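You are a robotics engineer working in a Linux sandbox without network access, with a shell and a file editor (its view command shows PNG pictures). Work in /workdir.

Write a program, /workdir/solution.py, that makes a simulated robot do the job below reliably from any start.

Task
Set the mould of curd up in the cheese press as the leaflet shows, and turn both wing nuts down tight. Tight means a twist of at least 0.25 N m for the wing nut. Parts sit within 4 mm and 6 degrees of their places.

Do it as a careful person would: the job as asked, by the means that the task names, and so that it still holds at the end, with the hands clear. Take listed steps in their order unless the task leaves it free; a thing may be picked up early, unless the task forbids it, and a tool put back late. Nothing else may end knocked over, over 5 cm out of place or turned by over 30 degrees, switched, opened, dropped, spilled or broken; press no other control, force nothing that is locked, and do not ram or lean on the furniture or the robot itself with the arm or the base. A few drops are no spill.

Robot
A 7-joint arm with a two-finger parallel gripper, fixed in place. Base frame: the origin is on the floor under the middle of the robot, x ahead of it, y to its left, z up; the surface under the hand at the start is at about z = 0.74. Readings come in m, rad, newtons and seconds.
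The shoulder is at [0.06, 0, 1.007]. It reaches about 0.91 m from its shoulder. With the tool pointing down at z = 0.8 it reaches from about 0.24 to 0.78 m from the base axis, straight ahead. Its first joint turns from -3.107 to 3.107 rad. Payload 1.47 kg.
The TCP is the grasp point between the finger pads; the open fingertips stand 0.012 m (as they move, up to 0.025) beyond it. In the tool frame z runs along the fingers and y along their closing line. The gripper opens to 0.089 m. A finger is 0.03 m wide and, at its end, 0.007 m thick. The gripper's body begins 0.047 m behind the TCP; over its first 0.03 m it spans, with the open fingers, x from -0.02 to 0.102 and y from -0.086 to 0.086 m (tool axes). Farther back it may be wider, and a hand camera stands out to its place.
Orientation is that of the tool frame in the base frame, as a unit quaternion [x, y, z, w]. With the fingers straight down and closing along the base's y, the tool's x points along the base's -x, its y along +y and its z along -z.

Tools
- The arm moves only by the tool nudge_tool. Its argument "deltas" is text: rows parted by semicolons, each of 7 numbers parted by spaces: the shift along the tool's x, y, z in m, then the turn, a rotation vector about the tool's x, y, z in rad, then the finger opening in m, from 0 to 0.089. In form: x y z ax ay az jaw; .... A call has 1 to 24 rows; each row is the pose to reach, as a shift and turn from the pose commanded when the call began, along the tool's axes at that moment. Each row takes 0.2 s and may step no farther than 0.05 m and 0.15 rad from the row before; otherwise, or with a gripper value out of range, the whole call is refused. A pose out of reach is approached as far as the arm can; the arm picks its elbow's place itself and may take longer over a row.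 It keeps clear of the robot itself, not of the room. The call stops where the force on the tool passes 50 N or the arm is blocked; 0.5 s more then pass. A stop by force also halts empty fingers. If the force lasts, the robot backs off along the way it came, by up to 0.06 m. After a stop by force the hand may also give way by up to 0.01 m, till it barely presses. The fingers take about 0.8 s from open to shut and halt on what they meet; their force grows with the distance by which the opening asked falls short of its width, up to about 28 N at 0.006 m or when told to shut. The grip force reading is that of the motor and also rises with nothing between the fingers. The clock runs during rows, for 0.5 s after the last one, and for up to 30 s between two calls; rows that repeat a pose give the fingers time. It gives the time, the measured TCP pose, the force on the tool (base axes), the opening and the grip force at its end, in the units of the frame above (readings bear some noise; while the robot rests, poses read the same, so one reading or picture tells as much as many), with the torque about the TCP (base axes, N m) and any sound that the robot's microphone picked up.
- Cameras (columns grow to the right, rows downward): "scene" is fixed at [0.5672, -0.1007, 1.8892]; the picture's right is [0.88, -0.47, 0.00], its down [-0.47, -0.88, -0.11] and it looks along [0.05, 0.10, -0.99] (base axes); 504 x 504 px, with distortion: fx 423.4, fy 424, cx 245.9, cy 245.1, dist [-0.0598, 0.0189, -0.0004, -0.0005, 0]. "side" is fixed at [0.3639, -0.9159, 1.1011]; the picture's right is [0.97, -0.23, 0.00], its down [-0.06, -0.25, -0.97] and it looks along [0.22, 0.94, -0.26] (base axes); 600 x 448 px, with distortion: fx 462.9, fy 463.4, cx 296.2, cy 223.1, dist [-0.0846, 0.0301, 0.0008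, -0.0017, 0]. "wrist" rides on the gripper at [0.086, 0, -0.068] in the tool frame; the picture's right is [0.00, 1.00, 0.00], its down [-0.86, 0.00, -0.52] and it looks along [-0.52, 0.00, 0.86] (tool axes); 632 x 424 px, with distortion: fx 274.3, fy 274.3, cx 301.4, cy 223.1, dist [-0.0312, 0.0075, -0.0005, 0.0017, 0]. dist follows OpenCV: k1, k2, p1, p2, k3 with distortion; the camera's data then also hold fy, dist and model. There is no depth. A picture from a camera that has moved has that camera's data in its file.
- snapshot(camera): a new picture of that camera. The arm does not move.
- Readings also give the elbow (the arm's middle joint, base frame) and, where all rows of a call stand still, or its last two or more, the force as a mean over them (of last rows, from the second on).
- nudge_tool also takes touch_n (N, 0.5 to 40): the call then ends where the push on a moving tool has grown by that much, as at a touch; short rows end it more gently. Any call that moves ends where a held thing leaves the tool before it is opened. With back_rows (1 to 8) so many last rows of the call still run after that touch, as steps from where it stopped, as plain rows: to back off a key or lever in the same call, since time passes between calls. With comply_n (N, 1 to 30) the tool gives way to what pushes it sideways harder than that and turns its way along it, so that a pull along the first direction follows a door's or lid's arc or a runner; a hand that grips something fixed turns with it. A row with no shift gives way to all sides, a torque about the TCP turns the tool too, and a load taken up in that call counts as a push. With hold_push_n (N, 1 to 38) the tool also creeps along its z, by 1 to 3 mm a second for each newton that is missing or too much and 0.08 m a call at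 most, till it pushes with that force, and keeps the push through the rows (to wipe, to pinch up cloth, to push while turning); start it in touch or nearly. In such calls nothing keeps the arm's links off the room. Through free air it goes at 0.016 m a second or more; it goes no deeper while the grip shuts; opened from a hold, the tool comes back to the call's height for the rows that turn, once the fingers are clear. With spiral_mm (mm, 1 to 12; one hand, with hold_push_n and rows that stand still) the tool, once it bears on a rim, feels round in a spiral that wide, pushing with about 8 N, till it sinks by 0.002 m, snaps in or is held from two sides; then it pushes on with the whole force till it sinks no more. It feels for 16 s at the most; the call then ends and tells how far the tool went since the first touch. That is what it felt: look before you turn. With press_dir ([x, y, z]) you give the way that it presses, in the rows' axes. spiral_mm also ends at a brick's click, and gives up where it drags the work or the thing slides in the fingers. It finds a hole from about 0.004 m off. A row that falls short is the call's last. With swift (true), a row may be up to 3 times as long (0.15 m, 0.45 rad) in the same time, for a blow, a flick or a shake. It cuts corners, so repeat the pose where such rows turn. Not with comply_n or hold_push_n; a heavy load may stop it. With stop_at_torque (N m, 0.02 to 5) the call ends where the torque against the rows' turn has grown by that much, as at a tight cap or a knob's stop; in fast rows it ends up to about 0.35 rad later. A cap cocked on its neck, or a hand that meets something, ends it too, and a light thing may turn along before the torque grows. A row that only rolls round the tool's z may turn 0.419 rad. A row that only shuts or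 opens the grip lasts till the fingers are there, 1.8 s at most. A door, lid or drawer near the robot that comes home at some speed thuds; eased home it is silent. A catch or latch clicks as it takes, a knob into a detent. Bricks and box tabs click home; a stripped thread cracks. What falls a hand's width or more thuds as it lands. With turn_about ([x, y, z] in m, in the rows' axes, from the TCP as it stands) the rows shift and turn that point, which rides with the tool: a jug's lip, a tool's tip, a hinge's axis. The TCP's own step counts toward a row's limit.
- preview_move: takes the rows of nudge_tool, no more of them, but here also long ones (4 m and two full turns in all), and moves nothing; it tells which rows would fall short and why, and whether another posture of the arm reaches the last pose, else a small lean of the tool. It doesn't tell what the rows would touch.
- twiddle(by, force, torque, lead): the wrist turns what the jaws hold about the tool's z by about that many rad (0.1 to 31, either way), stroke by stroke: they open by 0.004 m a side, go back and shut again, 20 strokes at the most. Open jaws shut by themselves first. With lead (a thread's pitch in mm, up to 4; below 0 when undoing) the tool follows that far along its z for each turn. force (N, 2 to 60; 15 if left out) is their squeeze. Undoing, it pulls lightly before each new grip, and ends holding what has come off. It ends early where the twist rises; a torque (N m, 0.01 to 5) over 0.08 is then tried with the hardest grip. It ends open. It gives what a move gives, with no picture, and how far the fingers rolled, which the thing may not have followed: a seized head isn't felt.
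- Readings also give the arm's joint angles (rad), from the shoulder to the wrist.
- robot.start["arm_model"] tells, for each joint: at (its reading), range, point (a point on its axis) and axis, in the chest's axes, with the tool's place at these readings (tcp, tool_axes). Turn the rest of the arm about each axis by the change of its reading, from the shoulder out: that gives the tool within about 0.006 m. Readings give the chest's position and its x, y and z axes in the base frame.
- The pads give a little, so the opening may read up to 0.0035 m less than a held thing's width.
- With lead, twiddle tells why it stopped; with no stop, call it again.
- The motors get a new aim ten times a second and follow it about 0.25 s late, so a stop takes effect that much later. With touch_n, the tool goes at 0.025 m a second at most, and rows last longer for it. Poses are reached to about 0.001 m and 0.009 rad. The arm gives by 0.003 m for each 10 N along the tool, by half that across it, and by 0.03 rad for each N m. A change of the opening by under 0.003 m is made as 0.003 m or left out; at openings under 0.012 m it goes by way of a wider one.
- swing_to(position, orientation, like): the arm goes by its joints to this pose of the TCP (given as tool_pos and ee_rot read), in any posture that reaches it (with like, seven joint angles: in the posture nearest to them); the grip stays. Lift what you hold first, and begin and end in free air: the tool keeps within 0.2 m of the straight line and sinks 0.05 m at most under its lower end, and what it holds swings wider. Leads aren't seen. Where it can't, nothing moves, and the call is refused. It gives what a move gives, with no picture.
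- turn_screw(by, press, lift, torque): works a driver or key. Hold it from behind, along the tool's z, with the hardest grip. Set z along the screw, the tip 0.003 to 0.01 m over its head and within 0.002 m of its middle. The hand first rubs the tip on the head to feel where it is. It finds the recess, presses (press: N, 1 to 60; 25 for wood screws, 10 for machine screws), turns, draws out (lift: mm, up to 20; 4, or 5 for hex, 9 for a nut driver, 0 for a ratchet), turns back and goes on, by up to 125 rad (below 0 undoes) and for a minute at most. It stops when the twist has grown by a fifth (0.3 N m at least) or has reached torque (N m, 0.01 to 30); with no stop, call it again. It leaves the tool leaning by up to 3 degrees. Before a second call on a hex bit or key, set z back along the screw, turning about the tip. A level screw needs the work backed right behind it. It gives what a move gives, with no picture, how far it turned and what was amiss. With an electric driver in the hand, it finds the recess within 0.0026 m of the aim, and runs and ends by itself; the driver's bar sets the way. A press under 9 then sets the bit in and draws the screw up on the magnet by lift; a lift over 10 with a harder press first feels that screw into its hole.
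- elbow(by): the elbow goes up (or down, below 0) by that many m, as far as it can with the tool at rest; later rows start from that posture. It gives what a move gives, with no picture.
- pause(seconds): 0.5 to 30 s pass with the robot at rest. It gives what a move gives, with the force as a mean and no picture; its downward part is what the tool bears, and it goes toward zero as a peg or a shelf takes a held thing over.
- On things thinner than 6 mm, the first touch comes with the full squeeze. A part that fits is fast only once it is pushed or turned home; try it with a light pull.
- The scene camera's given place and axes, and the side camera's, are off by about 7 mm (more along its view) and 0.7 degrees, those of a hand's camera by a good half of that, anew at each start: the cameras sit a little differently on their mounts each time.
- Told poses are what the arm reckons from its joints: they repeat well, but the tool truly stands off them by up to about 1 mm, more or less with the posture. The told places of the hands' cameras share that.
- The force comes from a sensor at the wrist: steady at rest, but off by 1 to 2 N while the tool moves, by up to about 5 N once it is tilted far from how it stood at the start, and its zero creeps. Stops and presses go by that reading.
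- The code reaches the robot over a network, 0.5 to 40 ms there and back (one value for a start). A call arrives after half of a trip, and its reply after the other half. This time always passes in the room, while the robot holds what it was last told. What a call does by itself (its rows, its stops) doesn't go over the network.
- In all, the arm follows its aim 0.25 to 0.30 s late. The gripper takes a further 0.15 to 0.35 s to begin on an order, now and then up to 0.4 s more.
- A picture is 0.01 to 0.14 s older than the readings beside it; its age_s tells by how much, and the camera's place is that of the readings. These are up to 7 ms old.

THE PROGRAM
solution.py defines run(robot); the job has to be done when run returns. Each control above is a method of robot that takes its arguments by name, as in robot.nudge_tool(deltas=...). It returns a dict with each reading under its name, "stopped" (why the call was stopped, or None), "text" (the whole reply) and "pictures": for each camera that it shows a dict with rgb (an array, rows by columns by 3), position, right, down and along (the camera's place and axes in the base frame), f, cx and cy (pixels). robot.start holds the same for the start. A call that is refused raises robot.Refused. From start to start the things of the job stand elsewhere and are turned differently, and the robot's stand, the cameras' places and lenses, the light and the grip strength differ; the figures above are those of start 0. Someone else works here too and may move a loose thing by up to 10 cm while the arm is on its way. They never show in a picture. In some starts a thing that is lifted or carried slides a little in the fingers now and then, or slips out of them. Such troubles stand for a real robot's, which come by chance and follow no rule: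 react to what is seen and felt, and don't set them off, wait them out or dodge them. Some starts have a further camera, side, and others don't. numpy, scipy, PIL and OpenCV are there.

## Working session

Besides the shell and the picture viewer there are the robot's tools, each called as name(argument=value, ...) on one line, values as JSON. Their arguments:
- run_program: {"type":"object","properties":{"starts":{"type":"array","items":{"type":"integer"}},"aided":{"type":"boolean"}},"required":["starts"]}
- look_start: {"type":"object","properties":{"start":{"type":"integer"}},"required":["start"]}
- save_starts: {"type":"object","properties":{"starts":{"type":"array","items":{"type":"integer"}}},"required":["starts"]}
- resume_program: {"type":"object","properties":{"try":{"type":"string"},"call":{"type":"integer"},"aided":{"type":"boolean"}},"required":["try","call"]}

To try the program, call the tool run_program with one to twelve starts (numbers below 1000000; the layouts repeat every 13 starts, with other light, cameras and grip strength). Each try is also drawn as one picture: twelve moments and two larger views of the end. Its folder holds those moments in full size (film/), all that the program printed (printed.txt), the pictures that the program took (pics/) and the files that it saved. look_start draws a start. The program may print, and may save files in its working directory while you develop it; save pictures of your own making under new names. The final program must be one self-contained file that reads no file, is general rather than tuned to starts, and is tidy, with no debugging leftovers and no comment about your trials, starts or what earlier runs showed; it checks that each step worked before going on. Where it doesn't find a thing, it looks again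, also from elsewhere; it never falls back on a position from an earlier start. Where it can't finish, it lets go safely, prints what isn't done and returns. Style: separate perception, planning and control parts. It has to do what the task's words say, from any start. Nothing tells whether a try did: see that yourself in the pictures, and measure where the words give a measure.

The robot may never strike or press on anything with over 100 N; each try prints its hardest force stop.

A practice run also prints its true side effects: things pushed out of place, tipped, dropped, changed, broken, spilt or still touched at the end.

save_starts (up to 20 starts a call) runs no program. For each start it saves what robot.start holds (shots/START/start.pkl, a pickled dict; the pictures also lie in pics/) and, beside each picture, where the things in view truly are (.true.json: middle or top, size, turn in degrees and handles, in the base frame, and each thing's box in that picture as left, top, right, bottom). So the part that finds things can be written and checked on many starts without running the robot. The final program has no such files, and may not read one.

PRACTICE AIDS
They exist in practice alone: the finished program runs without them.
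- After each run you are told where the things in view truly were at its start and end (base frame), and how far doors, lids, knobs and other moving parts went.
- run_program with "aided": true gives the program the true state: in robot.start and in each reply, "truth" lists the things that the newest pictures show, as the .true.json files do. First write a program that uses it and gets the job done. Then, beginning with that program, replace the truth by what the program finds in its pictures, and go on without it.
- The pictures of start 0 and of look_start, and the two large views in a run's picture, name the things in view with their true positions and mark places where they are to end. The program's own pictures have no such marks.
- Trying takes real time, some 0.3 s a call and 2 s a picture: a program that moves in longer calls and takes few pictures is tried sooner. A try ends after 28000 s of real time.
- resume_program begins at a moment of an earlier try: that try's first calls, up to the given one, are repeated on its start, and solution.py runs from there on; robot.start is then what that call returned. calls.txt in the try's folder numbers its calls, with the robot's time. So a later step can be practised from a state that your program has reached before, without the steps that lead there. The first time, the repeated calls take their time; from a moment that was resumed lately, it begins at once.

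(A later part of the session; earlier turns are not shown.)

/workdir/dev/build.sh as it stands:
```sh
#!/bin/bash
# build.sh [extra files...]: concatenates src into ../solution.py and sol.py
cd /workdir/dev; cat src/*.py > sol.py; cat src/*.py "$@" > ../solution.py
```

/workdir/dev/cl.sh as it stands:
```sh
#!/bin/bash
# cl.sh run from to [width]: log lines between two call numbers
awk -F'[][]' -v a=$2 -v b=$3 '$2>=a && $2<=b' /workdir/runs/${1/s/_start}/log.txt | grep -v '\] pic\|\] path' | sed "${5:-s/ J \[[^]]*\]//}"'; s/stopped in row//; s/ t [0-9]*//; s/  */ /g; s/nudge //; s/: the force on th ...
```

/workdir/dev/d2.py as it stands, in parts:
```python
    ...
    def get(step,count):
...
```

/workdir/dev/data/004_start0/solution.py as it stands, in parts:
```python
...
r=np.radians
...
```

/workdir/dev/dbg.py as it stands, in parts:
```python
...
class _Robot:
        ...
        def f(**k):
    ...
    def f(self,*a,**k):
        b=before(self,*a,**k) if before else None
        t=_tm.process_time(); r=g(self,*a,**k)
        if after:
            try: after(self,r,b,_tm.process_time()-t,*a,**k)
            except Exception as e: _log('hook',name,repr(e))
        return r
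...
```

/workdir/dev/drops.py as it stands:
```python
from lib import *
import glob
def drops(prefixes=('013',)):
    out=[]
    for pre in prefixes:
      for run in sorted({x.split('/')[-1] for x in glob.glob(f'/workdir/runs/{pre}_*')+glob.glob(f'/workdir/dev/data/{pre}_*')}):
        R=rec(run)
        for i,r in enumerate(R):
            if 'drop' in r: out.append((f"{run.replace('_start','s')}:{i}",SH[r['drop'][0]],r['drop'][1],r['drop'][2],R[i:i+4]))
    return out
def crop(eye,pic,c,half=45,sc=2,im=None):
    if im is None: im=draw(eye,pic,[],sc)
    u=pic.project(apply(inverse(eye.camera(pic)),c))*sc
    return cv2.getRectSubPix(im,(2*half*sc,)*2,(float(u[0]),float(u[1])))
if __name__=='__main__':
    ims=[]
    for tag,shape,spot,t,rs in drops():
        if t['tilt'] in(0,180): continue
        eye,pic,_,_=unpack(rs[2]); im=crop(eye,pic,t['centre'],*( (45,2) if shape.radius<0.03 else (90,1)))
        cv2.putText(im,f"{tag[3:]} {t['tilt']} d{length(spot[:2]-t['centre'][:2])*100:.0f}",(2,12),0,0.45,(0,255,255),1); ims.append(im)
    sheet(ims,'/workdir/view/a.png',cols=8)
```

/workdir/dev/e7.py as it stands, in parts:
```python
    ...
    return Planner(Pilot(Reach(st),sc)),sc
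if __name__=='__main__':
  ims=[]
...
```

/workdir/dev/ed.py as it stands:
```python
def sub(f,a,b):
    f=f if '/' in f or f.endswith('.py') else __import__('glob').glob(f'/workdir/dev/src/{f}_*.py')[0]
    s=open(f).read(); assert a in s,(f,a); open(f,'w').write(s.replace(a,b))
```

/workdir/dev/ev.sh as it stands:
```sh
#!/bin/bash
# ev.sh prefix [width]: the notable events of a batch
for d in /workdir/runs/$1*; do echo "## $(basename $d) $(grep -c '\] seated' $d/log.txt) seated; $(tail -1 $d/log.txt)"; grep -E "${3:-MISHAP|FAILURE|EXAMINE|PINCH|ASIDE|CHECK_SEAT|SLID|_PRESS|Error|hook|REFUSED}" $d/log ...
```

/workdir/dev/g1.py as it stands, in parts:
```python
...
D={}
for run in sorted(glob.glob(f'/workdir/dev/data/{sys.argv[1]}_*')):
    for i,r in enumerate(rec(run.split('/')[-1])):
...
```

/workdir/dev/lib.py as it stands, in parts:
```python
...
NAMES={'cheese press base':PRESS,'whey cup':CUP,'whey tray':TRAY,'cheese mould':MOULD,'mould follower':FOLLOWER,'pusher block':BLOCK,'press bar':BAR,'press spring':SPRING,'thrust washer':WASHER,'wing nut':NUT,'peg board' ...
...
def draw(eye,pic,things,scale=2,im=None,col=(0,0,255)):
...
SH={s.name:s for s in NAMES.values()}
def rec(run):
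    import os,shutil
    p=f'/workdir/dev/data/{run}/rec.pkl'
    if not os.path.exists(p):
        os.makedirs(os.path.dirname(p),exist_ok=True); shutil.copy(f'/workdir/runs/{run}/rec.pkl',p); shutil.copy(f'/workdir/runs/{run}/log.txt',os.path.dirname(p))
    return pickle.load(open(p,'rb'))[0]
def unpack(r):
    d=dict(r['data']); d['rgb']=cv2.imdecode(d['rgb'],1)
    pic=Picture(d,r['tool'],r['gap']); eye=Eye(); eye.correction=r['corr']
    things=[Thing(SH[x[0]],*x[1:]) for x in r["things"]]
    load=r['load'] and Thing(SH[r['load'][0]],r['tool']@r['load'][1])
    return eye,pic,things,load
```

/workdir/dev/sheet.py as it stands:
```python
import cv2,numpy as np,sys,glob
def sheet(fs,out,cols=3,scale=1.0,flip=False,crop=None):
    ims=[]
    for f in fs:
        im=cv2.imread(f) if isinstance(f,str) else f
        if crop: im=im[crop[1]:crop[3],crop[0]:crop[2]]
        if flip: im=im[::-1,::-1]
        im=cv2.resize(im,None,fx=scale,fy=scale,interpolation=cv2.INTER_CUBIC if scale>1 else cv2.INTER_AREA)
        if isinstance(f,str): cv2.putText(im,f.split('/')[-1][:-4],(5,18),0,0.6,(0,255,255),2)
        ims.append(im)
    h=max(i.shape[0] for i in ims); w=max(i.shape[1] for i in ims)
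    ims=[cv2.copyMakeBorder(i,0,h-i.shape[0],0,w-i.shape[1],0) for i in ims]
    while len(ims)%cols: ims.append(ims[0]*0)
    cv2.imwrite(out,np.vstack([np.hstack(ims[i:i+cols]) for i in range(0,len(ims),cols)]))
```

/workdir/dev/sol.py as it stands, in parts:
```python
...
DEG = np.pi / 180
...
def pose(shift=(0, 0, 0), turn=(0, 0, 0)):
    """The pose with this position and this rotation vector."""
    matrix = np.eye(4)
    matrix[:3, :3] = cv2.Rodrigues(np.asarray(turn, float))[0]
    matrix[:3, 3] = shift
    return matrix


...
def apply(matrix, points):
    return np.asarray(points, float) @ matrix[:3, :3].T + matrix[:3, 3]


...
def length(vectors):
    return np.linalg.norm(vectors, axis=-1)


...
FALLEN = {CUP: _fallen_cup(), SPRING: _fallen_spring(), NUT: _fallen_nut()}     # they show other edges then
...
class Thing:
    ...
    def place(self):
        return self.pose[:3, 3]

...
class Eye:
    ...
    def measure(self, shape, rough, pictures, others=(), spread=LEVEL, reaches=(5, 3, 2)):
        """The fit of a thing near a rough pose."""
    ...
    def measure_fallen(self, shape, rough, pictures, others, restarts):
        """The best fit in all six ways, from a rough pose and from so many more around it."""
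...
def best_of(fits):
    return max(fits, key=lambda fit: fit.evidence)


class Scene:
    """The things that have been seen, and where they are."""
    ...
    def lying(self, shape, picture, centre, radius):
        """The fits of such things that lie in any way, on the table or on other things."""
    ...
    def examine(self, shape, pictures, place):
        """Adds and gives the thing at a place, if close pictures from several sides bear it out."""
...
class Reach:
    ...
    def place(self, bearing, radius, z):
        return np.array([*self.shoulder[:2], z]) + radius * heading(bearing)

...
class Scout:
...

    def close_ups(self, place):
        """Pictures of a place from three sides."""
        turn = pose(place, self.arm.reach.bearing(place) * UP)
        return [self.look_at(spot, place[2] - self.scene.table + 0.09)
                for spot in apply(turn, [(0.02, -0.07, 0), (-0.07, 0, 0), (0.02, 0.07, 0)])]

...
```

run_program(starts=[1,2,3,5], aided=true)

```text
start 1: the program ran to its end; ended at 1286 s after 549 calls; force stops 0; side effects: none; picture: runs/016_start1/film.png
truly, at the start (base frame, m): cheese press base middle [0.665, 0.02, 0.864], turned -106.0 degrees; whey cup middle [0.48, 0.068, 0.757], turned -106.0 degrees; whey tray middle [0.773, 0.236, 0.749], turned -66.0 degrees; cheese mould middle [0.677, 0.39, 0.776], turned -78.0 degrees; mould follower middle [0.486, 0.297, 0.758], turned -93.0 degrees; pusher block middle [0.474, 0.383, 0.764], turned -79.0 degrees; press bar middle [0.4, -0.104, 0.748], turned -111.0 degrees; press spring middle [0.735, -0.162, 0.768], turned -98.0 degrees; thrust washer middle [0.69, -0.181, 0.752], turned -98.0 degrees; press bar middle [0.493, -0.203, 0.748], turned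 -88.0 degrees; press spring middle [0.727, -0.216, 0.768], turned -98.0 degrees; thrust washer middle [0.681, -0.24, 0.752], turned -98.0 degrees; wing nut middle [0.719, -0.301, 0.761], turned -98.0 degrees; wing nut middle [0.67, -0.329, 0.761], turned -98.0 degrees; peg board middle [0.705, -0.244, 0.752], turned -98.0 degrees
truly, at the end (base frame, m): cheese press base middle [0.665, 0.02, 0.864], turned -106.0 degrees; whey cup middle [0.48, 0.068, 0.757], turned -106.0 degrees; whey tray middle [0.773, 0.236, 0.749], turned -66.0 degrees; cheese mould middle [0.677, 0.39, 0.776], turned -78.0 degrees; mould follower middle [0.486, 0.297, 0.758], turned -93.0 degrees; pusher block middle [0.474, 0.383, 0.764], turned -79.0 degrees; press bar middle [0.4, -0.104, 0.748], turned -111.0 degrees; press spring middle [0.676, 0.185, 0.752], turned 58.0 degrees; thrust washer middle [0.627, -0.144, 0.744], turned -78.0 degrees; press bar middle [0.493, -0.203, 0.748], turned -88.0 degrees; press spring middle [0.727, -0.216, 0.768], turned -98.0 degrees; thrust washer middle [0.681, -0.24, 0.752], turned -98.0 degrees; wing nut middle [0.557, -0.267, 0.754], turned 82.0 degrees; wing nut middle [0.67, -0.33, 0.761], turned -98.0 degrees; peg board middle [0.705, -0.244, 0.752], turned -98.0 degrees; leaflet middle [0.891, -0.372, 0.873], turned -93.0 degrees
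pring 1; g nut X; pring None; g nut X; asher X; EXC AttributeError("'NoneType' object has no attribute 'place'")

start 2: the program ran to its end; ended at 1770 s after 788 calls; force stops 0; side effects: none; picture: runs/016_start2/film.png
truly, at the start (base frame, m): cheese press base middle [0.62, 0.09, 0.864], turned -74.0 degrees; whey cup middle [0.43, 0.242, 0.757], turned -81.0 degrees; whey tray middle [0.649, 0.316, 0.749], turned -80.0 degrees; cheese mould middle [0.681, 0.477, 0.776], turned -117.0 degrees; mould follower middle [0.408, 0.335, 0.758], turned -69.0 degrees; pusher block middle [0.447, 0.494, 0.764], turned -96.0 degrees; press bar middle [0.485, -0.178, 0.748], turned -100.0 degrees; press spring middle [0.707, -0.093, 0.768], turned -85.0 degrees; thrust washer middle [0.667, -0.121, 0.752], turned -85.0 degrees; press bar middle [0.58, -0.17, 0.748], turned -85.0 degrees; press spring middle [0.712, -0.147, 0.768], turned -85.0 degrees; thrust washer middle [0.672, -0.181, 0.752], turned -85.0 degrees; wing nut middle [0.723, -0.232, 0.761], turned -85.0 degrees; wing nut middle [0.681, -0.271, 0.761], turned -85.0 degrees; peg board middle [0.696, -0.179, 0.752], turned -85.0 degrees
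truly, at the end (base frame, m): cheese press base middle [0.62, 0.09, 0.864], turned -74.0 degrees; whey cup middle [0.429, 0.242, 0.757], turned -81.0 degrees; whey tray middle [0.612, 0.326, 0.749], turned 150.0 degrees; cheese mould middle [0.681, 0.477, 0.776], turned -117.0 degrees; mould follower middle [0.408, 0.335, 0.758], turned -69.0 degrees; pusher block middle [0.447, 0.494, 0.764], turned -96.0 degrees; press bar middle [0.483, -0.181, 0.748], turned -100.0 degrees; press spring middle [0.534, 0.641, 0.752], turned -83.0 degrees; thrust washer middle [0.513, 0.369, 0.754], turned 13.0 degrees; press bar middle [0.58, -0.17, 0.748], turned -85.0 degrees; press spring middle [0.712, -0.147, 0.768], turned -85.0 degrees; thrust washer middle [0.67, -0.235, 0.752], turned -43.0 degrees; wing nut middle [0.519, 0.394, 0.753], turned 175.0 degrees; wing nut middle [0.682, -0.271, 0.761], turned -85.0 degrees
pring 1; g nut 5; pring X; g nut X; asher 0;  tray None; EXC AttributeError("'NoneType' object has no attribute 'place'")

start 3: the program ran to its end; ended at 2123 s after 864 calls; force stops 0; side effects: press washer0 is still touched; picture: runs/016_start3/film.png
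truly, at the start (base frame, m): cheese press base middle [0.558, 0.1, 0.864], turned -74.0 degrees; whey cup middle [0.392, 0.193, 0.757], turned -89.0 degrees; whey tray middle [0.626, 0.317, 0.749], turned -87.0 degrees; cheese mould middle [0.638, 0.454, 0.776], turned -74.0 degrees; mould follower middle [0.403, 0.359, 0.758], turned -123.0 degrees; pusher block middle [0.539, 0.464, 0.764], turned -74.0 degrees; press bar middle [0.468, -0.149, 0.748], turned -103.0 degrees; press spring middle [0.725, -0.094, 0.768], turned -79.0 degrees; thrust washer middle [0.688, -0.127, 0.752], turned -79.0 degrees; press bar middle [0.596, -0.176, 0.748], turned -96.0 degrees; press spring middle [0.735, -0.148, 0.768], turned -79.0 degrees; thrust washer middle [0.7, -0.186, 0.752], turned -79.0 degrees; wing nut middle [0.756, -0.231, 0.761], turned -79.0 degrees; wing nut middle [0.718, -0.274, 0.761], turned -79.0 degrees
truly, at the end (base frame, m): cheese press base middle [0.558, 0.1, 0.864], turned -74.0 degrees; whey cup middle [0.39, 0.19, 0.757], turned -90.0 degrees; whey tray middle [0.626, 0.317, 0.749], turned -87.0 degrees; cheese mould middle [0.638, 0.454, 0.776], turned -74.0 degrees; mould follower middle [0.403, 0.359, 0.758], turned -123.0 degrees; pusher block middle [0.539, 0.464, 0.764], turned -74.0 degrees; press bar middle [0.468, -0.149, 0.748], turned -103.0 degrees; press spring middle [0.304, 0.346, 0.752], turned 68.0 degrees; thrust washer middle [0.485, -0.073, 1.172], turned -88.0 degrees; press bar middle [0.596, -0.179, 0.748], turned -97.0 degrees; press spring middle [0.733, -0.149, 0.768], turned -78.0 degrees; thrust washer middle [0.698, -0.187, 0.752], turned -78.0 degrees; wing nut middle [0.389, 0.188, 0.768], turned 50.0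 degrees; wing nut middle [0.718, -0.275, 0.761], turned -78.0 degrees
pring 2; g nut X; pring None; g nut X; asher X; EXC AttributeError("'NoneType' object has no attribute 'place'")

start 5: the program ran to its end; ended at 1232 s after 572 calls; force stops 0; side effects: none; picture: runs/016_start5/film.png
truly, at the start (base frame, m): cheese press base middle [0.554, 0.201, 0.864], turned -91.0 degrees; whey cup middle [0.488, 0.393, 0.757], turned -73.0 degrees; whey tray middle [0.601, 0.446, 0.749], turned -77.0 degrees; cheese mould middle [0.617, 0.576, 0.776], turned -71.0 degrees; mould follower middle [0.387, 0.365, 0.758], turned -52.0 degrees; pusher block middle [0.46, 0.563, 0.764], turned -77.0 degrees; press bar middle [0.533, -0.098, 0.748], turned -46.0 degrees; press spring middle [0.732, 0.05, 0.768], turned -83.0 degrees; thrust washer middle [0.693, 0.02, 0.752], turned -83.0 degrees; press bar middle [0.63, -0.054, 0.748], turned -74.0 degrees; press spring middle [0.739, -0.005, 0.768], turned -83.0 degrees; thrust washer middle [0.701, -0.039, 0.752], turned -83.0 degrees; wing nut middle [0.753, -0.088, 0.761], turned -83.0 degrees; wing nut middle [0.713, -0.129, 0.761], turned -83.0 degrees
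truly, at the end (base frame, m): cheese press base middle [0.554, 0.201, 0.864], turned -91.0 degrees; whey cup middle [0.496, 0.393, 0.757], turned -73.0 degrees; whey tray middle [0.601, 0.446, 0.749], turned -77.0 degrees; cheese mould middle [0.617, 0.576, 0.776], turned -71.0 degrees; mould follower middle [0.387, 0.365, 0.758], turned -52.0 degrees; pusher block middle [0.46, 0.563, 0.764], turned -77.0 degrees; press bar middle [0.532, -0.102, 0.748], turned -43.0 degrees; press spring middle [0.423, -0.003, 0.752], turned 50.0 degrees; thrust washer middle [0.54, 0.0, 0.744], turned 163.0 degrees; press bar middle [0.642, -0.059, 0.748], turned -81.0 degrees; press spring middle [0.739, -0.005, 0.768], turned -83.0 degrees; thrust washer middle [0.701, -0.039, 0.752], turned -83.0 degrees; wing nut middle [0.663, 0.037, 0.755], turned 73.0 degrees; wing nut middle [0.713, -0.129, 0.761], turned -83.0 degrees; peg board middle [0.725, -0.037, 0.752], turned -83.0 degrees; leaflet middle [0.939, -0.021, 0.873], turned -79.0 degrees
pring X; g nut X; pring None; g nut X; asher 0; EXC AttributeError("'NoneType' object has no attribute 'place'")
```

```bash
cd /workdir/dev; python3 -c "
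from lib import *
for s in (1,2,3,5): rec(f'016_start{s}')"; ./ev.sh 016_start1 150 "=====|MISHAP|FAILURE|EXAMINE|PINCH|ASIDE|RESULT|DROPPED|Error|STOP.*(left|block)" 62
```

```text
## 016_start1 0 seated; [549] cpu 506 real 1440
[15] ===== spring
[35] DROPPED spring [ 577.5 -122. 856.1]
[44] EXAMINE pic 13 fallen True lean 90 [607.2 -24.9 772.1] err[-0.7 -1. -1.1] TILT 90 0.83 0.89 0.82 4s
[44] PINCH spring ('tilt -15 roll -2.1 bend 0.6 spare 208', 0.0225, [1.13, 0.21], ([-17.7, 0. , 24.3])) 1.1s
[52] ASIDE ('tilt 65 roll -1.1 bend 1.1 spare 263', ([494.2, 181.3, 787.1]), 10) 0.1s
[68] EXAMINE pic 18 fallen False lean 0 [499.2 176.8 760.1] err[ 0.4 -0.2 0.1] 0.71 0.75 0.59 1s
[83] RESULT spring 1
[83] ASIDE ('tilt 20 roll -1.1 bend 0.6 spare 159', ([608. , 236.5, 786.8]), 0) 0.1s
[96] EXAMINE pic 25 fallen False lean 0 [612.8 234.4 760.1] err[ 1. -0.6 0.1] 0.73 0.77 0.58 1s
[96] ===== wing nut
[118] DROPPED wing nut [ 573.1 -122. 842. ]
[127] EXAMINE pic 32 None 0.08 0.05 0.10 4s
[135] EXAMINE pic 36 None 0.08 0.08 0.05 4s
[141] EXAMINE pic 39 None 0.09 0.05 0.12 5s
[149] EXAMINE pic 43 None 0.07 0.03 0.09 4s
[155] EXAMINE pic 46 None 0.06 0.05 0.06 4s
[165] EXAMINE pic 51 None 0.03 0.07 0.04 4s
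[173] EXAMINE pic 55 None 0.12 0.09 0.16 11s
[183] EXAMINE pic 59 None 0.02 0.03 0.01 2s
[194] EXAMINE pic 63 None 0.11 0.19 0.09 4s
[204] EXAMINE pic 68 None 0.03 0.10 0.10 5s
[210] EXAMINE pic 71 None 0.03 0.11 0.21 5s
[221] EXAMINE pic 76 None 0.03 0.03 0.05 2s
[227] EXAMINE pic 79 None 0.12 0.11 0.08 4s
[234] FAILURE a wing nut is nowhere to be seen
[234] RESULT skip a wing nut is nowhere to be seen
[235] ===== spring
[253] DROPPED spring [641.3 206.3 919.6]
[262] EXAMINE pic 89 fallen True lean 89 [676.3 184.1 752.1] err[ 0.3 -0.8 -0.1] TILT 90 0.80 0.90 0.96 3s
[262] PINCH spring ('tilt -28 roll 2.3 bend 0.6 spare 141', 0.0225, [1.1, 0.96], ([-0.2, 0. , 23.2])) 0.2s
[266] MISHAP the spring was no longer where it had been
[278] EXAMINE pic 94 fallen True lean 90 [676.2 184.2 751.8] err[ 0.2 -0.8 -0.4] TILT 90 0.83 0.90 0.96 3s
[278] PINCH spring ('tilt -28 roll 2.3 bend 0.6 spare 142', 0.0225, [1.08, 0.98], ([-0.2, -0. , 23.3])) 0.2s
[282] MISHAP the spring was no longer where it had been
[294] EXAMINE pic 99 fallen True lean 90 [676.4 184.2 752.2] err[ 0.4 -0.7 0. ] TILT 90 0.85 0.84 0.99 3s
[294] PINCH spring ('tilt -28 roll 2.3 bend 0.6 spare 142', 0.0225, [1.08, 0.98], ([-0.2, 0. , 23.3])) 0.2s
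[298] MISHAP the spring was no longer where it had been
[310] EXAMINE pic 104 fallen True lean 90 [677.2 183.4 752.3] err[ 1.3 -1.4 0.2] TILT 90 0.83 0.90 0.99 3s
[310] PINCH spring ('tilt -28 roll 2.3 bend 0.6 spare 141', 0.0225, [1.08, 0.98], ([-0.2, 0. , 23.3])) 0.2s
[314] MISHAP the spring was no longer where it had been
[326] EXAMINE pic 109 fallen True lean 89 [676.2 183.8 752. ] err[ 0.2 -1.1 -0.3] TILT 90 0.67 0.85 0.99 3s
[326] PINCH spring ('tilt -28 roll 2.3 bend 0.6 spare 141', 0.0225, [1.06, 0.98], ([-0.1, 0. , 23.3])) 0.2s
[330] MISHAP the spring was no longer where it had been
[342] EXAMINE pic 114 fallen True lean 89 [675.9 184.2 752.5] err[-0.2 -0.9 0.3] TILT 90 0.86 0.81 0.97 3s
[342] PINCH spring ('tilt -28 roll 2.3 bend 0.6 spare 141', 0.0225, [1.1, 0.96], ([-0.2, 0. , 20.2])) 0.1s
[346] MISHAP the spring was no longer where it had been
[358] EXAMINE pic 119 fallen True lean 89 [677.2 183.6 752.3] err[ 1.4 -1.2 0.3] TILT 90 0.83 0.91 0.96 3s
[358] PINCH spring ('tilt -28 roll 2.3 bend 0.6 spare 141', 0.0225, [1.06, 0.96], ([-0.1, 0. , 23.3])) 0.2s
[362] MISHAP the spring was no longer where it had been
[374] EXAMINE pic 124 fallen True lean 90 [676. 184.4 752.3] err[-0.1 -0.7 0. ] TILT 90 0.82 0.91 0.97 3s
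[374] PINCH spring ('tilt -28 roll 2.3 bend 0.6 spare 143', 0.0225, [1.08, 0.97], ([-0.2, 0. , 23.3])) 0.2s
[378] MISHAP the spring was no longer where it had been
[380] RESULT spring None
[380] ===== wing nut
[390] EXAMINE pic 129 None 0.08 0.09 0.09 4s
[396] EXAMINE pic 132 None 0.10 0.10 0.07 4s
[404] EXAMINE pic 136 None 0.08 0.04 0.09 5s
[410] EXAMINE pic 139 None 0.10 0.11 0.07 10s
[418] EXAMINE pic 143 None 0.08 0.08 0.09 4s
[424] EXAMINE pic 146 None 0.07 0.06 0.06 4s
[434] EXAMINE pic 150 None 0.08 0.06 0.07 4s
[442] EXAMINE pic 154 None 0.03 0.05 0.08 4s
```

```bash
cd /workdir/dev; cat > ev2.sh <<'E'
#!/bin/bash
# ev2.sh run: drill events, repeated ones folded
grep -E "=====|MISHAP|FAILURE|EXAMINE|PINCH|ASIDE|RESULT|Error|STOP.*(left|block)" /workdir/runs/${1/s/_start}/log.txt | python3 -c "
import sys,re
out=[];none=0
for l in sys.stdin:
    if 'EXAMINE' in l and 'None' in l:
        none+=1
        if none==1: out.append(re.sub(r' None.*','',l.strip()).replace('EXAMINE pic ','none'))
        continue
    if none>1: out[-1]+=f'x{none}'
    none=0
    l=re.sub(r'\s+',' ',l.replace('array','')); l=re.sub(r'( 0\.\d\d| 1\.00){3} \d+s| [\d.]+s $| bend \S+ spare \d+|[\'(),]','',l)
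    l=re.sub(r'fallen (.)\w+ lean (\d+) \[[^]]*\]',r'\1\2',l).replace('EXAMINE pic ','EX').replace('MISHAP the','!'); l=re.sub(r'nudge.*STOP.*left.*','LEFT',l)
    if 'ASIDE' in l: l=re.sub(r' \[[^]]*\]','',l)
    out.append(('\n' if '=====' in l else '')+l.strip()[:95])
print(' | '.join(out))" | cut -c1-${2:-700}
E
chmod +x ev2.sh; for s in 2 3 5; do echo "#### $s"; ./ev2.sh 016s$s 900; done
```

```text
#### 2

[15] ===== spring | [43] EX13 T89 err[ 0.3 0.8 -0. ] TILT 90 | [43] PINCH spring tilt -28 roll -1.6 0.0225 [1.06 0.98] [-0.1 -0.  23.4] | [53] ASIDE tilt 61 roll -1.1 0 | [69] EX18 F0 | [82] RESULT spring 1 | [82] ASIDE tilt 20 roll -1.6 0 | [96] EX25 F0 | 
[96] ===== wing nut | [128] EX32 T90 | [128] PINCH wing nut tilt -28 roll -2.3 0.051 [1.08 1.0] [ 0.3 -0.  20.5] | [137] LEFT | [137] ! fingers did not close on the wing nut | [149] EX37 T90 | [149] PINCH wing nut tilt 45 roll 0.9 0.051 [-0.44 0.4] [-6.4 0.  22.1] | [159] LEFT | [159] ! wing nut did not come up | [170] EX42 T91 | [170] PINCH wing nut tilt 45 roll 0.7 0.051 [-0.44 0.36] [-6.3 0.  22. ] | [179] LEFT | [180] ASIDE tilt -25 roll -0.0 20 | [194] none47x4 | [225] ! arm was stopped on its way it fell short | [236] none66x6 | [293] EX94 T91 | [293] PINCH wing nut tilt 45 roll 0.7 0.051 [-0.44 0.36] [-6.3 0.  19. ] | [303] ASIDE tilt -25 roll 0.0 21 | [317] EX99 F0 | [327] RESULT wing nut 5 | [327] ASIDE tilt 0 roll -0.5 0 | [340] EX106 F0 | 
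[340] ===== spring | [377] EX117 T89 err[ 0.7 0.9 -0.1] TILT 90 | [379] PINCH spring tilt -28 roll -0.1 0.0225 [1.1 0.96] [12.2 0.  16.7] | [388] ASIDE False | [388] FAILURE there is no room to put the spring down | [388] RESULT skip there is no room to put the spring down | [389] ASIDE False | [389] FAILURE there is no room to put the spring down | 
[389] ===== wing nut | [392] ! wing nut was no longer where it had been | [403] none123x12 | [502] FAILURE a wing nut is nowhere to be seen | [502] RESULT skip a wing nut is nowhere to be seen | 
[503] ===== washer | [531] EX177 F0 err[-0.2 1.1 -0.2] TILT 180 | [542] RESULT washer 0 | [542] ASIDE tilt 0 roll -0.5 0 | [556] none184 | [562] EX187 T89 err[0. 0.7 1. ] TILT 90 | 
[562] ===== whey tray | [591] EX194 T15 err[-0.3 -0.1 -0.6] yaw 0.5 TILT 14 | [591] PINCH whey tray tilt -15 roll 1.3 0.003 [0.0 0.99] [ 0.  -50.5 20.7] | [599] ASIDE tilt 0 roll -2.1 0 | [613] EX199 F0 err[-0.6 0.8 -0.4] yaw -0.3 | [613] PINCH whey tray tilt 0 roll -0.6 0.003 [0.0 1.0] [-0.  54.5 20.7] | [625] ASIDE tilt 0 roll 0.4 0 | [638] EX206 F0 err[-0. 0.8 -0.4] yaw 0.0 | [638] PINCH whey tray tilt 0 roll 0.5 0.024 [0.0 1.0] [-69.5 0.  17.1] | [651] ASIDE tilt 0 roll 0.5 0 | [664] EX213 F0 err[-0.4 0.5 -0.4] yaw -0.1 | [664] PINCH whey tray tilt 0 roll 0.5 0.024 [0.0 1.0] [-69.5 0.  17.1] | [679] ASIDE tilt 0 roll 0.5 0 | [692] EX220 F0 err[-0.2 0.7 -0.4] yaw -0.1 | [692] PINCH whey tray tilt 0 roll 0.5 0.024 [0.0 1.0] [-69.5 -0.  17.1] | [706] ASIDE tilt 0 roll 0.5 0 | [719] EX227 F0 err[-0.3 0.5 -0.4] yaw -0.0 | [719] PINCH whey tray tilt 0 roll 0.5 0.024 [0.0 1.0] [-69.5 0.  17
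[788] ===== mould | if getstepcount is None: _logRESULT no first grip; continue | AttributeError: NoneType object has no attribute place
#### 3

[15] ===== spring | [43] EX14 T90 err[ 0.7 -0.2 -0.1] TILT 90 | [43] PINCH spring tilt -28 roll -2.4 0.0225 [1.08 0.96] [ 4.8 -0.  20.3] | [47] ! spring was no longer where it had been | [59] EX19 T89 err[ 0.2 -0.2 0.1] TILT 90 | [59] PINCH spring tilt -15 roll -2.4 0.0225 [1.13 0.21] [-0.7 -0.  21.8] | [68] ASIDE tilt 65 roll -1.6 9 | [84] EX24 F0 err[-0.6 -0. -0.3] | [98] RESULT spring 2 | [98] ASIDE tilt 20 roll -1.1 0 | [111] EX31 F0 err[ 0.2 -0.1 -0.3] | 
[111] ===== wing nut | [141] EX38 T90 err[-0.1 -0.6 -0.7] yaw -0.3 TILT 90 | [141] PINCH wing nut tilt 0 roll 0.9 0.022 [0.0 0.0] [ 0.  -1.5 17. ] | [151] ASIDE tilt 0 roll -0.5 90 | [164] EX43 T89 err[-0. -1.4 -0.1] yaw 0.2 TILT 90 | [164] PINCH wing nut tilt 0 roll 1.1 0.051 [1.13 0.28] [-6.5 0.  14.6] | [173] ASIDE tilt 65 roll 1.1 24 | [174] LEFT | [174] ! arm was stopped on its way stopped in row 8: the held thing left the tool; the commande | [187] none48x16 | [313] ! arm was stopped on its way it fell short | [323] none111x17 | [453] FAILURE a wing nut is nowhere to be seen | [453] RESULT skip a wing nut is nowhere to be seen | 
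[454] ===== spring | [488] EX182 T90 err[ 0.4 -0.7 -0.8] TILT 90 | [488] PINCH spring tilt -28 roll -1.3 0.0225 [1.08 0.98] [-0.2 0.  23.3] | [491] ! spring was no longer where it had been | [502] EX187 T90 err[-0.6 0.3 -0.4] TILT 90 | [504] PINCH spring tilt -28 roll -1.4 0.0225 [1.08 1.0] [-0.2 0.  23.2] | [507] ! spring was no longer where it had been | [518] EX192 T90 err[ 0.5 -0.5 -0.2] TILT 90 | [518] PINCH spring tilt -28 roll -1.3 0.0225 [1.08 0.99] [-0.2 0.  23.3] | [521] ! spring was no longer where it had been | [532] EX197 T90 err[-0.5 -0.8 -1. ] TILT 90 | [532] PINCH spring tilt -28 roll -1.3 0.0225 [1.08 0.98] [-0.2 -0.  23.3] | [535] ! spring was no longer where it had been | [546] EX202 T90 err[ 0.2 -0.6 -0.2] TILT 90 | [546] PINCH spring tilt -28 roll -1.3 0.0225 [1.08 0.98] [-0.2 -0.  23.3] | [549] ! spring was no longer where it had been | [560] EX207 T90 err[ 0.3 -0.6
[593] ===== wing nut | [602] none222 | [603] ! arm was stopped on its way it fell short | [612] none226x2 | [619] ! arm was stopped on its way it fell short | [628] none233x5 | [673] ! arm was stopped on its way it fell short | [684] none258x17 | [820] FAILURE a wing nut is nowhere to be seen | [820] RESULT skip a wing nut is nowhere to be seen | 
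[821] ===== washer | [850] EX327 T1 err[ 0. 0.5 -1. ] | [850] PINCH washer tilt 30 roll -0.6 0.03 [0.54 1.0] [ 0.  -0.  19.7] | [860] ASIDE False | [860] FAILURE there is no room to put the washer down | [860] RESULT skip there is no room to put the washer down | [861] ASIDE False | [861] FAILURE there is no room to put the washer down | 
[861] ===== pusher block | if getstepcount is None: _logRESULT no first grip; continue | AttributeError: NoneType object has no attribute place
#### 5

[15] ===== spring | [47] EX15 T90 err[-0.2 -0.9 1.2] TILT 90 | [47] PINCH spring tilt -28 roll -0.4 0.0225 [1.08 0.98] [17.2 -0.  13.7] | [57] ASIDE False | [57] FAILURE there is no room to put the spring down | [57] RESULT skip there is no room to put the spring down | [58] ASIDE False | [58] FAILURE there is no room to put the spring down | 
[58] ===== wing nut | [87] none23x13 | [193] FAILURE a wing nut is nowhere to be seen | [193] RESULT skip a wing nut is nowhere to be seen | 
[194] ===== spring | [216] EX84 T90 err[ 1. 0.7 -0.3] TILT 90 | [216] PINCH spring tilt -28 roll 2.0 0.0225 [1.08 1.0] [-0.2 -0.  23.2] | [220] ! spring was no longer where it had been | [231] EX89 T90 err[0.4 0.2 0.5] TILT 90 | [231] PINCH spring tilt -28 roll 2.0 0.0225 [1.08 1.0] [-6.2 -0.  23.2] | [235] ! spring was no longer where it had been | [246] EX94 T90 err[ 0.6 0.6 -0.3] TILT 90 | [246] PINCH spring tilt -28 roll 2.0 0.0225 [1.08 1.0] [-0.2 -0.  23.2] | [250] ! spring was no longer where it had been | [261] EX99 T90 err[ 0.8 -0. -1.1] TILT 90 | [261] PINCH spring tilt -28 roll 2.0 0.0225 [1.08 1.0] [-0.2 0.  23.2] | [271] ASIDE tilt 62 roll 1.1 0 | [286] EX104 F0 err[-0. -0.3 -0.3] | [312] ! arm was stopped on its way it fell short | [318] ! arm was stopped on its way it fell short | [324] ! arm was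 stopped on its way it fell short | [330] ! arm was stopped on its way it fell
[401] ===== wing nut | [410] EX143 T124 err[ 0.8 -0.7 -0.2] yaw -0.6 TILT 124 | [410] PINCH wing nut tilt 0 roll 2.1 0.051 [0.59 0.0] [-11.4 0.  16.4] | [420] ASIDE tilt 33 roll 1.0 90 | [434] EX148 T88 err[ 1. -0.9 0.2] yaw 0.9 TILT 90 | [434] PINCH wing nut tilt 0 roll 1.0 0.051 [1.13 0.29] [-6.5 0.  14.7] | [440] LEFT | [440] ! fingers did not close on the wing nut | [451] EX153 T89 err[ 1.2 -1.2 0.3] yaw 0.2 TILT 90 | [451] PINCH wing nut tilt -28 roll 1.1 0.051 [1.06 1.0] [ 0.3 0.  20.6] | [458] LEFT | [459] ASIDE tilt 61 roll -1.1 0 | [473] EX158 F0 err[ 0.5 -0.3 -0.8] yaw -0.2 | [503] EX165 T38 err[7.8 0.7 9.4] yaw 3.4 TILT 142 | [503] PINCH wing nut tilt 15 roll -0.9 0.021 [0.93 1.0] [ 3.6 -0.  19.8] | [513] ASIDE False | [513] FAILURE there is no room to put the wing nut down | [513] RESULT skip there is no room to put the wing nut down | [514] ASIDE False | [514] FAILURE there 
[514] ===== washer | [542] EX174 F0 err[ 0.9 -0.1 -0.3] | [559] RESULT washer 0 | [559] ASIDE tilt 10 roll -1.6 0 | [572] EX181 F0 err[-0.1 -0.3 -0.3] | 
[572] ===== mould | if getstepcount is None: _logRESULT no first grip; continue | AttributeError: NoneType object has no attribute place
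```

```bash
cd /workdir/dev; grep -h SUSPECTS /workdir/runs/016_start1/log.txt | sed -n '4,8p' | sed 's/array//g; s/  */ /g' | cut -c1-200;  grep -h SUSPECTS /workdir/runs/016_start5/log.txt | sed -n '2,4p' | sed 's/array//g; s/  */ /g' | cut -c1-200; ./cl.sh 016s5 58 66 90; cat show2.py; python3 show2.py 1 2 016s1:29b 016s1:33b 016s1:90 016s3:183
```

```text
[121] SUSPECTS [([ 557., -273., 753.])] true [([0.557, -0.267, 0.754], 180), ([0.67, -0.33, 0.761], 0)] 10s
[129] SUSPECTS [([768., 115., 817.]), ([ 761., -175., 815.])] true [([0.557, -0.267, 0.754], 180), ([0.67, -0.33, 0.761], 0)] 10s
[143] SUSPECTS [([ 562., -275., 753.]), ([553., -71., 786.])] true [([0.557, -0.267, 0.754], 180), ([0.67, -0.33, 0.761], 0)] 8s
[157] SUSPECTS [([ 556., -268., 763.])] true [([0.557, -0.267, 0.754], 180), ([0.67, -0.33, 0.761], 0)] 8s
[159] SUSPECTS [([ 562., -272., 753.]), ([393., 26., 745.])] true [([0.557, -0.267, 0.754], 180), ([0.67, -0.33, 0.761], 0)] 8s
[39] SUSPECTS [] true [([0.463, -0.002, 0.751], 90), ([0.739, -0.005, 0.768], 0)] 4s
[41] SUSPECTS [([462., -1., 748.])] true [([0.463, -0.002, 0.751], 90), ([0.739, -0.005, 0.768], 0)] 2s
[81] SUSPECTS [([585., 32., 757.]), ([ 679., -133., 744.])] true [([0.586, 0.033, 0.75], 124), ([0.713, -0.129, 0.761], 0)] 8s
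[58] 1 touch=20 -> [454.2 -1.4 812.8] F [-1.7 -0.4 -0.1] M [ 4. -23. -7.] gap 22.1 
[58] ASIDE False 0.5s
[58] FAILURE there is no room to put the spring down
[58] ===== wing nut
[58] grasp wing nut tilt 0 roll -1.3 bend 1.1 spare 25 0.1s
[59] 14 -> [754.1 -89.1 837.2] F [ 0.2 0.1 -0.1] M [-2. 3. 0.] gap 22.1 
[60] 1 -> [754. -89.1 837.1] F [0.1 0.1 0.1] M [-1. 1. 0.] gap 37.5 
[61] confirm wing nut 0.78 0.78 d [ 0. -0. 0.] err[ 0.3 -0.5 -0.8] yaw 0.8
[62] 3 -> [753.1 -88.3 812. ] F [0.2 0. 0.3] M [0. 2. 0.] gap 37.5 
[63] 1 -> [753. -88.4 812. ] F [0.1 0. 0.1] M [0. 1. 0.] gap 37.5 
[64] 1 -> [753.9 -89.2 812.1] F [0.3 0.1 0. ] M [-2. 5. -1.] gap 37.5 
[65] 1 -> [753.9 -88. 813.1] F [ 0.2 -0.1 0. ] M [-1. 3. 0.] gap 37.5 
[66] 12 touch=6 -> [753.3 -88.2 775.2] F [0.2 0. 0.1] M [-1. 3. 0.] gap 37.5 
# show2.py scale cols run:idx[b][@x0,y0,x1,y1] ...
from lib import *
sc=float(sys.argv[1]); ims=[]; C={}
for a in sys.argv[3:]:
    a,_,crop=a.partition('@'); run,i=a.split(':'); bare=i.endswith('b'); i=int(i.rstrip('b'))
    run=run.replace('s','_start'); R=C.setdefault(run,None) or rec(run); C[run]=R
    eye,pic,things,load=unpack(R[i])
    im=draw(eye,pic,[] if bare else things,sc)
    if load and not bare: draw(eye,pic,[load],sc,im,(0,255,0))
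    if crop: x0,y0,x1,y1=[int(int(v)*sc) for v in crop.split(',')]; im=im[y0:y1,x0:x1].copy()
    cv2.putText(im,a,(5,18),0,0.6,(0,255,255),2); ims.append(im)
sheet(ims,'/workdir/view/a.png',cols=int(sys.argv[2]))
```

View /workdir/view/a.png

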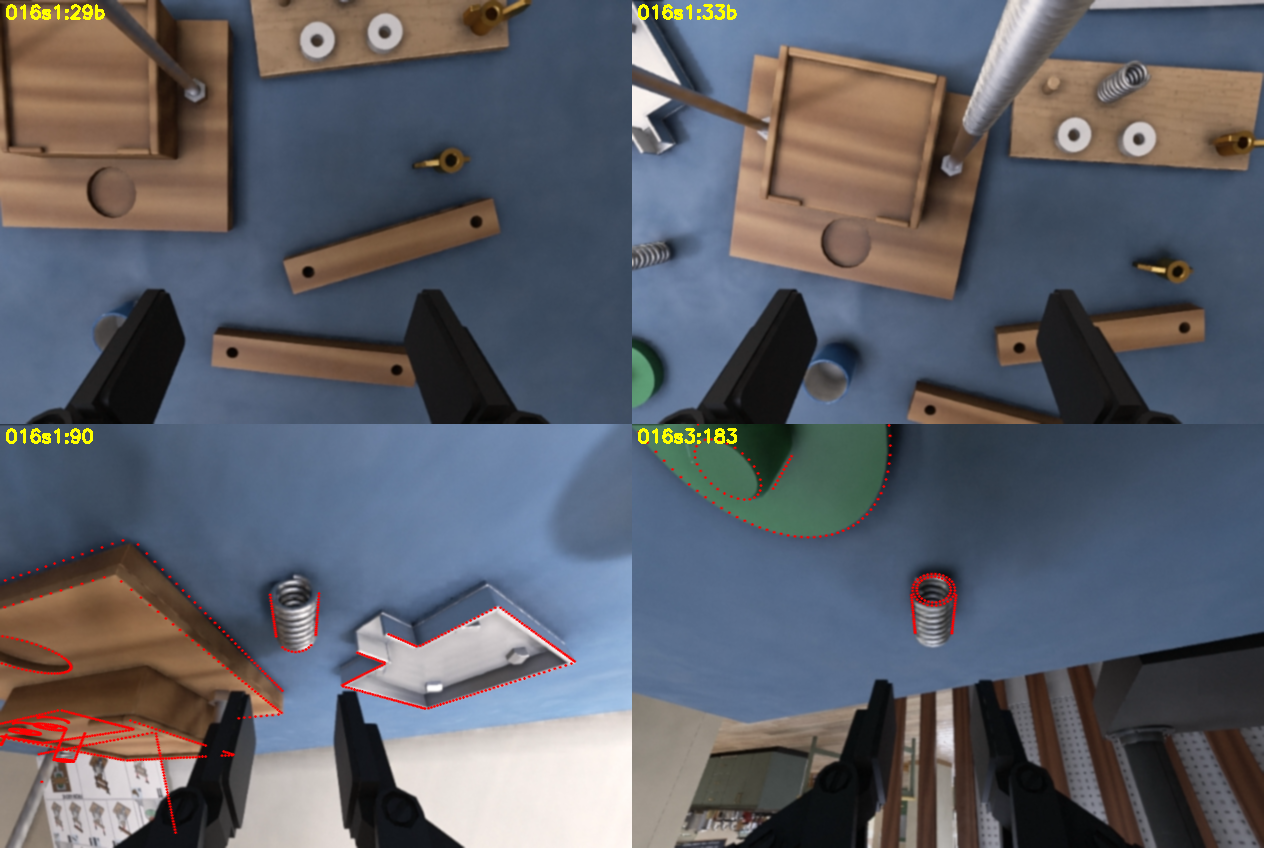

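```bash
cd /workdir/dev; for a in "016s2 135 138" "016s2 156 159" "016s2 177 184" "016s3 170 174" "016s5 438 441" "016s5 456 459"; do ./cl.sh $a 105 | sed 's/F \[[^]]*\] M \[[^]]*\]//'; echo; done; for a in "016s5 309 312" "016s3 313 313" "016s3 603 603" "016s3 673 673" "016s2 225 225"; do ./cl.sh $a 150 's/F \[[^]]*\] M \[[^]]*\]//'; done
```

```text
[135] 1 -> [ 626.5 -188.5 796.1]  gap 78.8 
[136] 11 touch=6 -> [ 626.8 -188.1 769.1]  gap 78.8 
[137] 1 -> [ 628.3 -190.9 776.8]  gap 36.7 STOP 1: the held thing left t
[137] MISHAP the fingers did not close on the wing nut
[138] 1 -> [ 628.5 -191. 777.1]  gap 48.8 

[156] 1 -> [ 625.3 -184.5 792.3]  gap 76.8 
[157] 10 touch=6 -> [ 625. -184.3 770.9]  gap 76.8 
[158] 1 -> [ 624.9 -184.4 771.2]  gap 51.2 
[159] 6 touch=15 -> [ 624.2 -184.6 779.7]  gap 36.7 STOP 3: the held thi
[159] MISHAP the wing nut did not come up

[177] 1 -> [ 620.6 -188.8 791.9]  gap 80.0 
[178] 10 touch=6 -> [ 621. -188.7 770.5]  gap 80.0 
[179] 1 -> [ 623.6 -187.1 776.2]  gap 40.0 STOP 1: the held thing left th
[180] 6 touch=15 -> [ 623.1 -186.6 804.3]  gap 36.7 
[180] ASIDE ('tilt -25 roll -0.0 bend 1.5 spare 51', array([537.1, 296.5, 770.9]), 20) 0.1s
[181] 24 -> [505.9 266.6 827.3]  gap 36.7 
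[182] 3 -> [538.1 296.3 802.1]  gap 36.7 
[183] 20 touch=3 -> [537.7 296.2 768.6]  gap 36.7 STOP 20 touch
[184] 1 -> [537.7 296.2 768.5]  gap 80.0 

[170] 1 -> [465.8 261.2 797.9]  gap 76.9 
[171] 12 touch=6 -> [465.6 261.4 764.2]  gap 76.4 
[172] 1 -> [465.7 261.4 764.4]  gap 51.2 
[173] 6 touch=15 -> [466.1 261. 792.7]  gap 51.2 
[173] ASIDE ('tilt 65 roll 1.1 bend 1.2 spare 322', array([445.2, -9.2, 767.4]), 24) 0.4s
[174] 20 -> [387.3 186.8 826.5]  gap 36.4 STOP 8: the held thing left the
[174] MISHAP the arm was stopped on its way ( 8: the held thing left the tool; the commanded pose is now 

[438] 3 -> [429.4 475.9 799.5]  gap 79.5 
[439] 12 touch=6 -> [429.3 475.7 765.7]  gap 79.5 
[440] 1 -> [431.5 478.5 774.6]  gap 34.7 STOP 1: the held thing left the 
[440] MISHAP the fingers did not close on the wing nut
[441] 1 -> [431.7 478.6 773.3]  gap 46.5 

[456] 1 -> [423.6 478. 795.8]  gap 76.7 
[457] 11 touch=6 -> [424.1 478.3 768.8]  gap 76.7 
[458] 1 -> [424.1 478.6 768.6]  gap 39.2 STOP 1: the held thing left the 
[459] 6 touch=15 -> [423.7 478.5 796.4]  gap 37.2 
[459] ASIDE ('tilt 61 roll -1.1 bend 1.0 spare 160', array([414.9, 472.3, 762.2]), 0) 0.3s

[309] SUSPECTS [array([422., -4., 757.]), array([433., 4., 790.])] true [([0.423, -0.003, 0.752], 90), ([0.739, -0.005, 0.768], 0)] 3s
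[310] 7 -> [404.5 -67.5 846. ] gap 88.8 J [-0.4 -0.3 0.3 2.9 0.2 0.4 -0.2] 
[312] 4 -> [346.9 -18.3 846.4] gap 88.8 J [-0.2 -0.7 0.3 3.2 0.5 0.3 -0.3] 
[312] MISHAP the arm was stopped on its way (it fell short)
[313] 19 -> [ 261.3 -536.1 840.2] gap 88.3 J [-0.6 0.4 -0.6 2. 0.5 0.5 -0.3] 
[313] MISHAP the arm was stopped on its way (it fell short)
[603] 17 -> [306.7 156. 849.2] gap 88.8 J [ 0.5 -0.7 0.3 3.2 0.5 0.3 -0.4] 
[603] MISHAP the arm was stopped on its way (it fell short)
[673] 6 -> [548.9 489.5 846.3] gap 88.8 J [ 3.1 -1.5 -1.6 1.5 -1.7 1.3 0.7] 
[673] MISHAP the arm was stopped on its way (it fell short)
[225] 7 -> [213. 257.2 846.4] gap 88.8 J [-1.9 0.7 2.7 3.1 -0.7 0.2 0.4] 
[225] MISHAP the arm was stopped on its way (it fell short)
```

```bash
cd /workdir/dev
./cl.sh 016s3 312 314 150 's/x/x/'; python3 - <<'E'
from ed import sub
sub('20','rests=[(35, 0), (90, 0), (125, 0)])','rests=[(35, 0), (90, 0), (125, 0), (180, 0)])')
E
./build.sh; cat > f5.py <<'E'
from lib import *
import glob
TN={v.name:k for k,v in NAMES.items()}
def cases(runs):
    for run in runs:
        R=rec(run); i=0; seen=[]
        while i<len(R)-2:
            if all('close_ups' in r['stack'] for r in R[i:i+3]):
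                rs=R[i:i+3]; shape=SH[rs[0]['step']]; eye,_,things,_=unpack(rs[0])
                aim=np.mean([r['tool'][:3,3] for r in rs],axis=0)
                T=[t for r in rs for t in r['truth'] or [] if t['name']==TN[shape.name] and length((t['centre']-aim)[:2])<0.09 and all(x.shape is not shape or length((x.middle-t['centre'])[:2])>0.01 for x in things)]
                key=T and tuple(T[0]['centre'][:2])
                if T and seen.count(key)<2: seen.append(key); yield f"{run[3:].replace('_start','s')}:{i+2}",shape,T[0],rs
                i+=3
            else: i+=1
def scene_of(r):
    eye,pic,things,_=unpack(r); sc=Scene(eye,r['table']); sc.press=things[0]; sc.loose=things[1:]; sc.footing=[t.place[:2] for t in things]; return sc
if __name__=='__main__':
  for tag,shape,t,rs in cases(sorted(x.split('/')[-1] for x in glob.glob(f'data/{sys.argv[1]}_*'))):
    if len(sys.argv)>2 and not any(k in shape.name or k==tag for k in sys.argv[2:]): continue
    sc=scene_of(rs[0]); pics=[unpack(r)[1] for r in rs]; c=np.array(t['centre']); t0=time.time()
    th=sc.examine(shape,pics,c+[0.004,-0.004,0.003]); mid=(shape.bounds.low+shape.bounds.high)/2
    print(tag,shape.name[-6:],t['tilt'],th and (th.fallen,round(np.arccos(th.pose[2,2])/DEG),round(np.arcsin(th.pose[2,0])/DEG),((apply(th.pose,mid)-c)*1e3).round().astype(int).tolist(),float(round(sc.eye.measure(th.look,th.pose,pics,sc.things(th),reaches=(2,)).share,2))),f'{time.time()-t0:.0f}s',flush=True)
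E
python3 f5.py 016 nut washer
```

```text
[312] EXAMINE pic 107 None 0.08 0.03 0.05 4s
[313] 19 -> [ 261.3 -536.1 840.2] F [ 0.1 -0.2 -0.5] M [1. 0. 1.] gap 88.3 J [-0.6 0.4 -0.6 2. 0.5 0.5 -0.3] 
[313] MISHAP the arm was stopped on its way (it fell short)
[314] 4 touch=20 -> [ 261.4 -536.5 859.6] F [-0.1 0. -0.4] M [-1. -2. 1.] gap 88.8 J [-0.6 0.4 -0.6 2. 0.4 0.6 -0.3] 
[314] FIND wing nut [389.9 187.9 810.8]
s1:32 ng nut 180 (True, 180, 0, [0, -1, 1], 0.85) 5s
s1:43 ng nut 180 (True, 179, -1, [0, -1, 1], 0.86) 5s
s2:177 washer 180 (False, 0, 0, [0, 1, 0], 0.87) 4s
s2:187 washer 90 (True, 89, 33, [0, 1, 1], 0.73) 2s
s3:38 ng nut 90 (True, 90, -19, [0, -1, -1], 0.78) 7s
s3:43 ng nut 90 (True, 89, -16, [0, -1, 0], 0.79) 5s
s3:68 ng nut 70 None 6s
s3:115 ng nut 70 None 6s
s3:327 washer 0 (True, 1, 0, [0, 1, -1], 0.86) 3s
s5:23 ng nut 124 None 6s
s5:30 ng nut 124 None 6s
s5:148 ng nut 90 (True, 88, -20, [1, -1, 0], 0.78) 5s
s5:153 ng nut 90 (True, 89, -17, [1, -1, 0], 0.78) 5s
s5:158 ng nut 0 (False, 0, 0, [1, 0, -1], 0.71) 7s
s5:165 ng nut 142 (True, 142, 38, [2, 0, 1], 0.8) 6s
s5:174 washer 0 (False, 0, 0, [1, 0, 0], 0.92) 3s
s5:181 washer 0 (False, 0, 0, [0, 0, 0], 0.91) 3s
```

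```bash
cd /workdir/dev; cat > f6.py <<'E'
from f5 import *
from drops import crop
ims=[]
for tag,shape,t,rs in cases(sorted(x.split('/')[-1] for x in glob.glob(f'data/{sys.argv[1]}_*'))):
    if tag not in sys.argv[2:]: continue
    sc=scene_of(rs[0]); pics=[unpack(r)[1] for r in rs]; c=np.array(t['centre']); look=FALLEN.get(shape,shape); place=c+[0.004,-0.004,0.003]
    L=[sc.lying(shape,p,place,0)[:3] for p in pics]
    fits=[sc.eye.measure_fallen(look,f.pose,pics,sc.things(),3) for l in L for f in l]
    d=lambda f:(round(np.arccos(f.pose[2,2])/DEG),round(length(apply(f.pose,shape.middle)-c)*1e3),float(round(f.share,2)))
    print(tag,[[d(f) for f in l] for l in L],[d(f) for f in fits])
    th=[]
    if fits:
        b=sc.eye.measure_fallen(look,best_of(fits).pose,pics,sc.things(),25); th=[Thing(look,b.pose)]; print(d(b),[round(sc.eye.measure(look,b.pose,[p],sc.things(),reaches=(2,)).share,2) for p in pics])
    ims+=[crop(sc.eye,p,c,50,2,draw(sc.eye,p,th,2)) for p in pics]
sheet(ims,'/workdir/view/a.png',cols=6)
E
python3 f6.py 016 s5:23 s3:68
```

```text
s3:68 [[(83, 30, 0.61), (88, 21, 0.55)], [], [(87, 18, 0.57), (97, 20, 0.57)]] [(86, 40, 0.22), (92, 22, 0.22), (87, 18, 0.29), (95, 24, 0.21)]
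(96, 42, 0.51) [np.float64(0.48), np.float64(0.52), np.float64(0.15)]
s5:23 [[(7, 10, 0.78)], [], [(123, 11, 0.84)]] [(16, 12, 0.27), (124, 1, 0.85)]
(124, 1, 0.85) [np.float64(0.81), np.float64(0.92), np.float64(0.85)]
```

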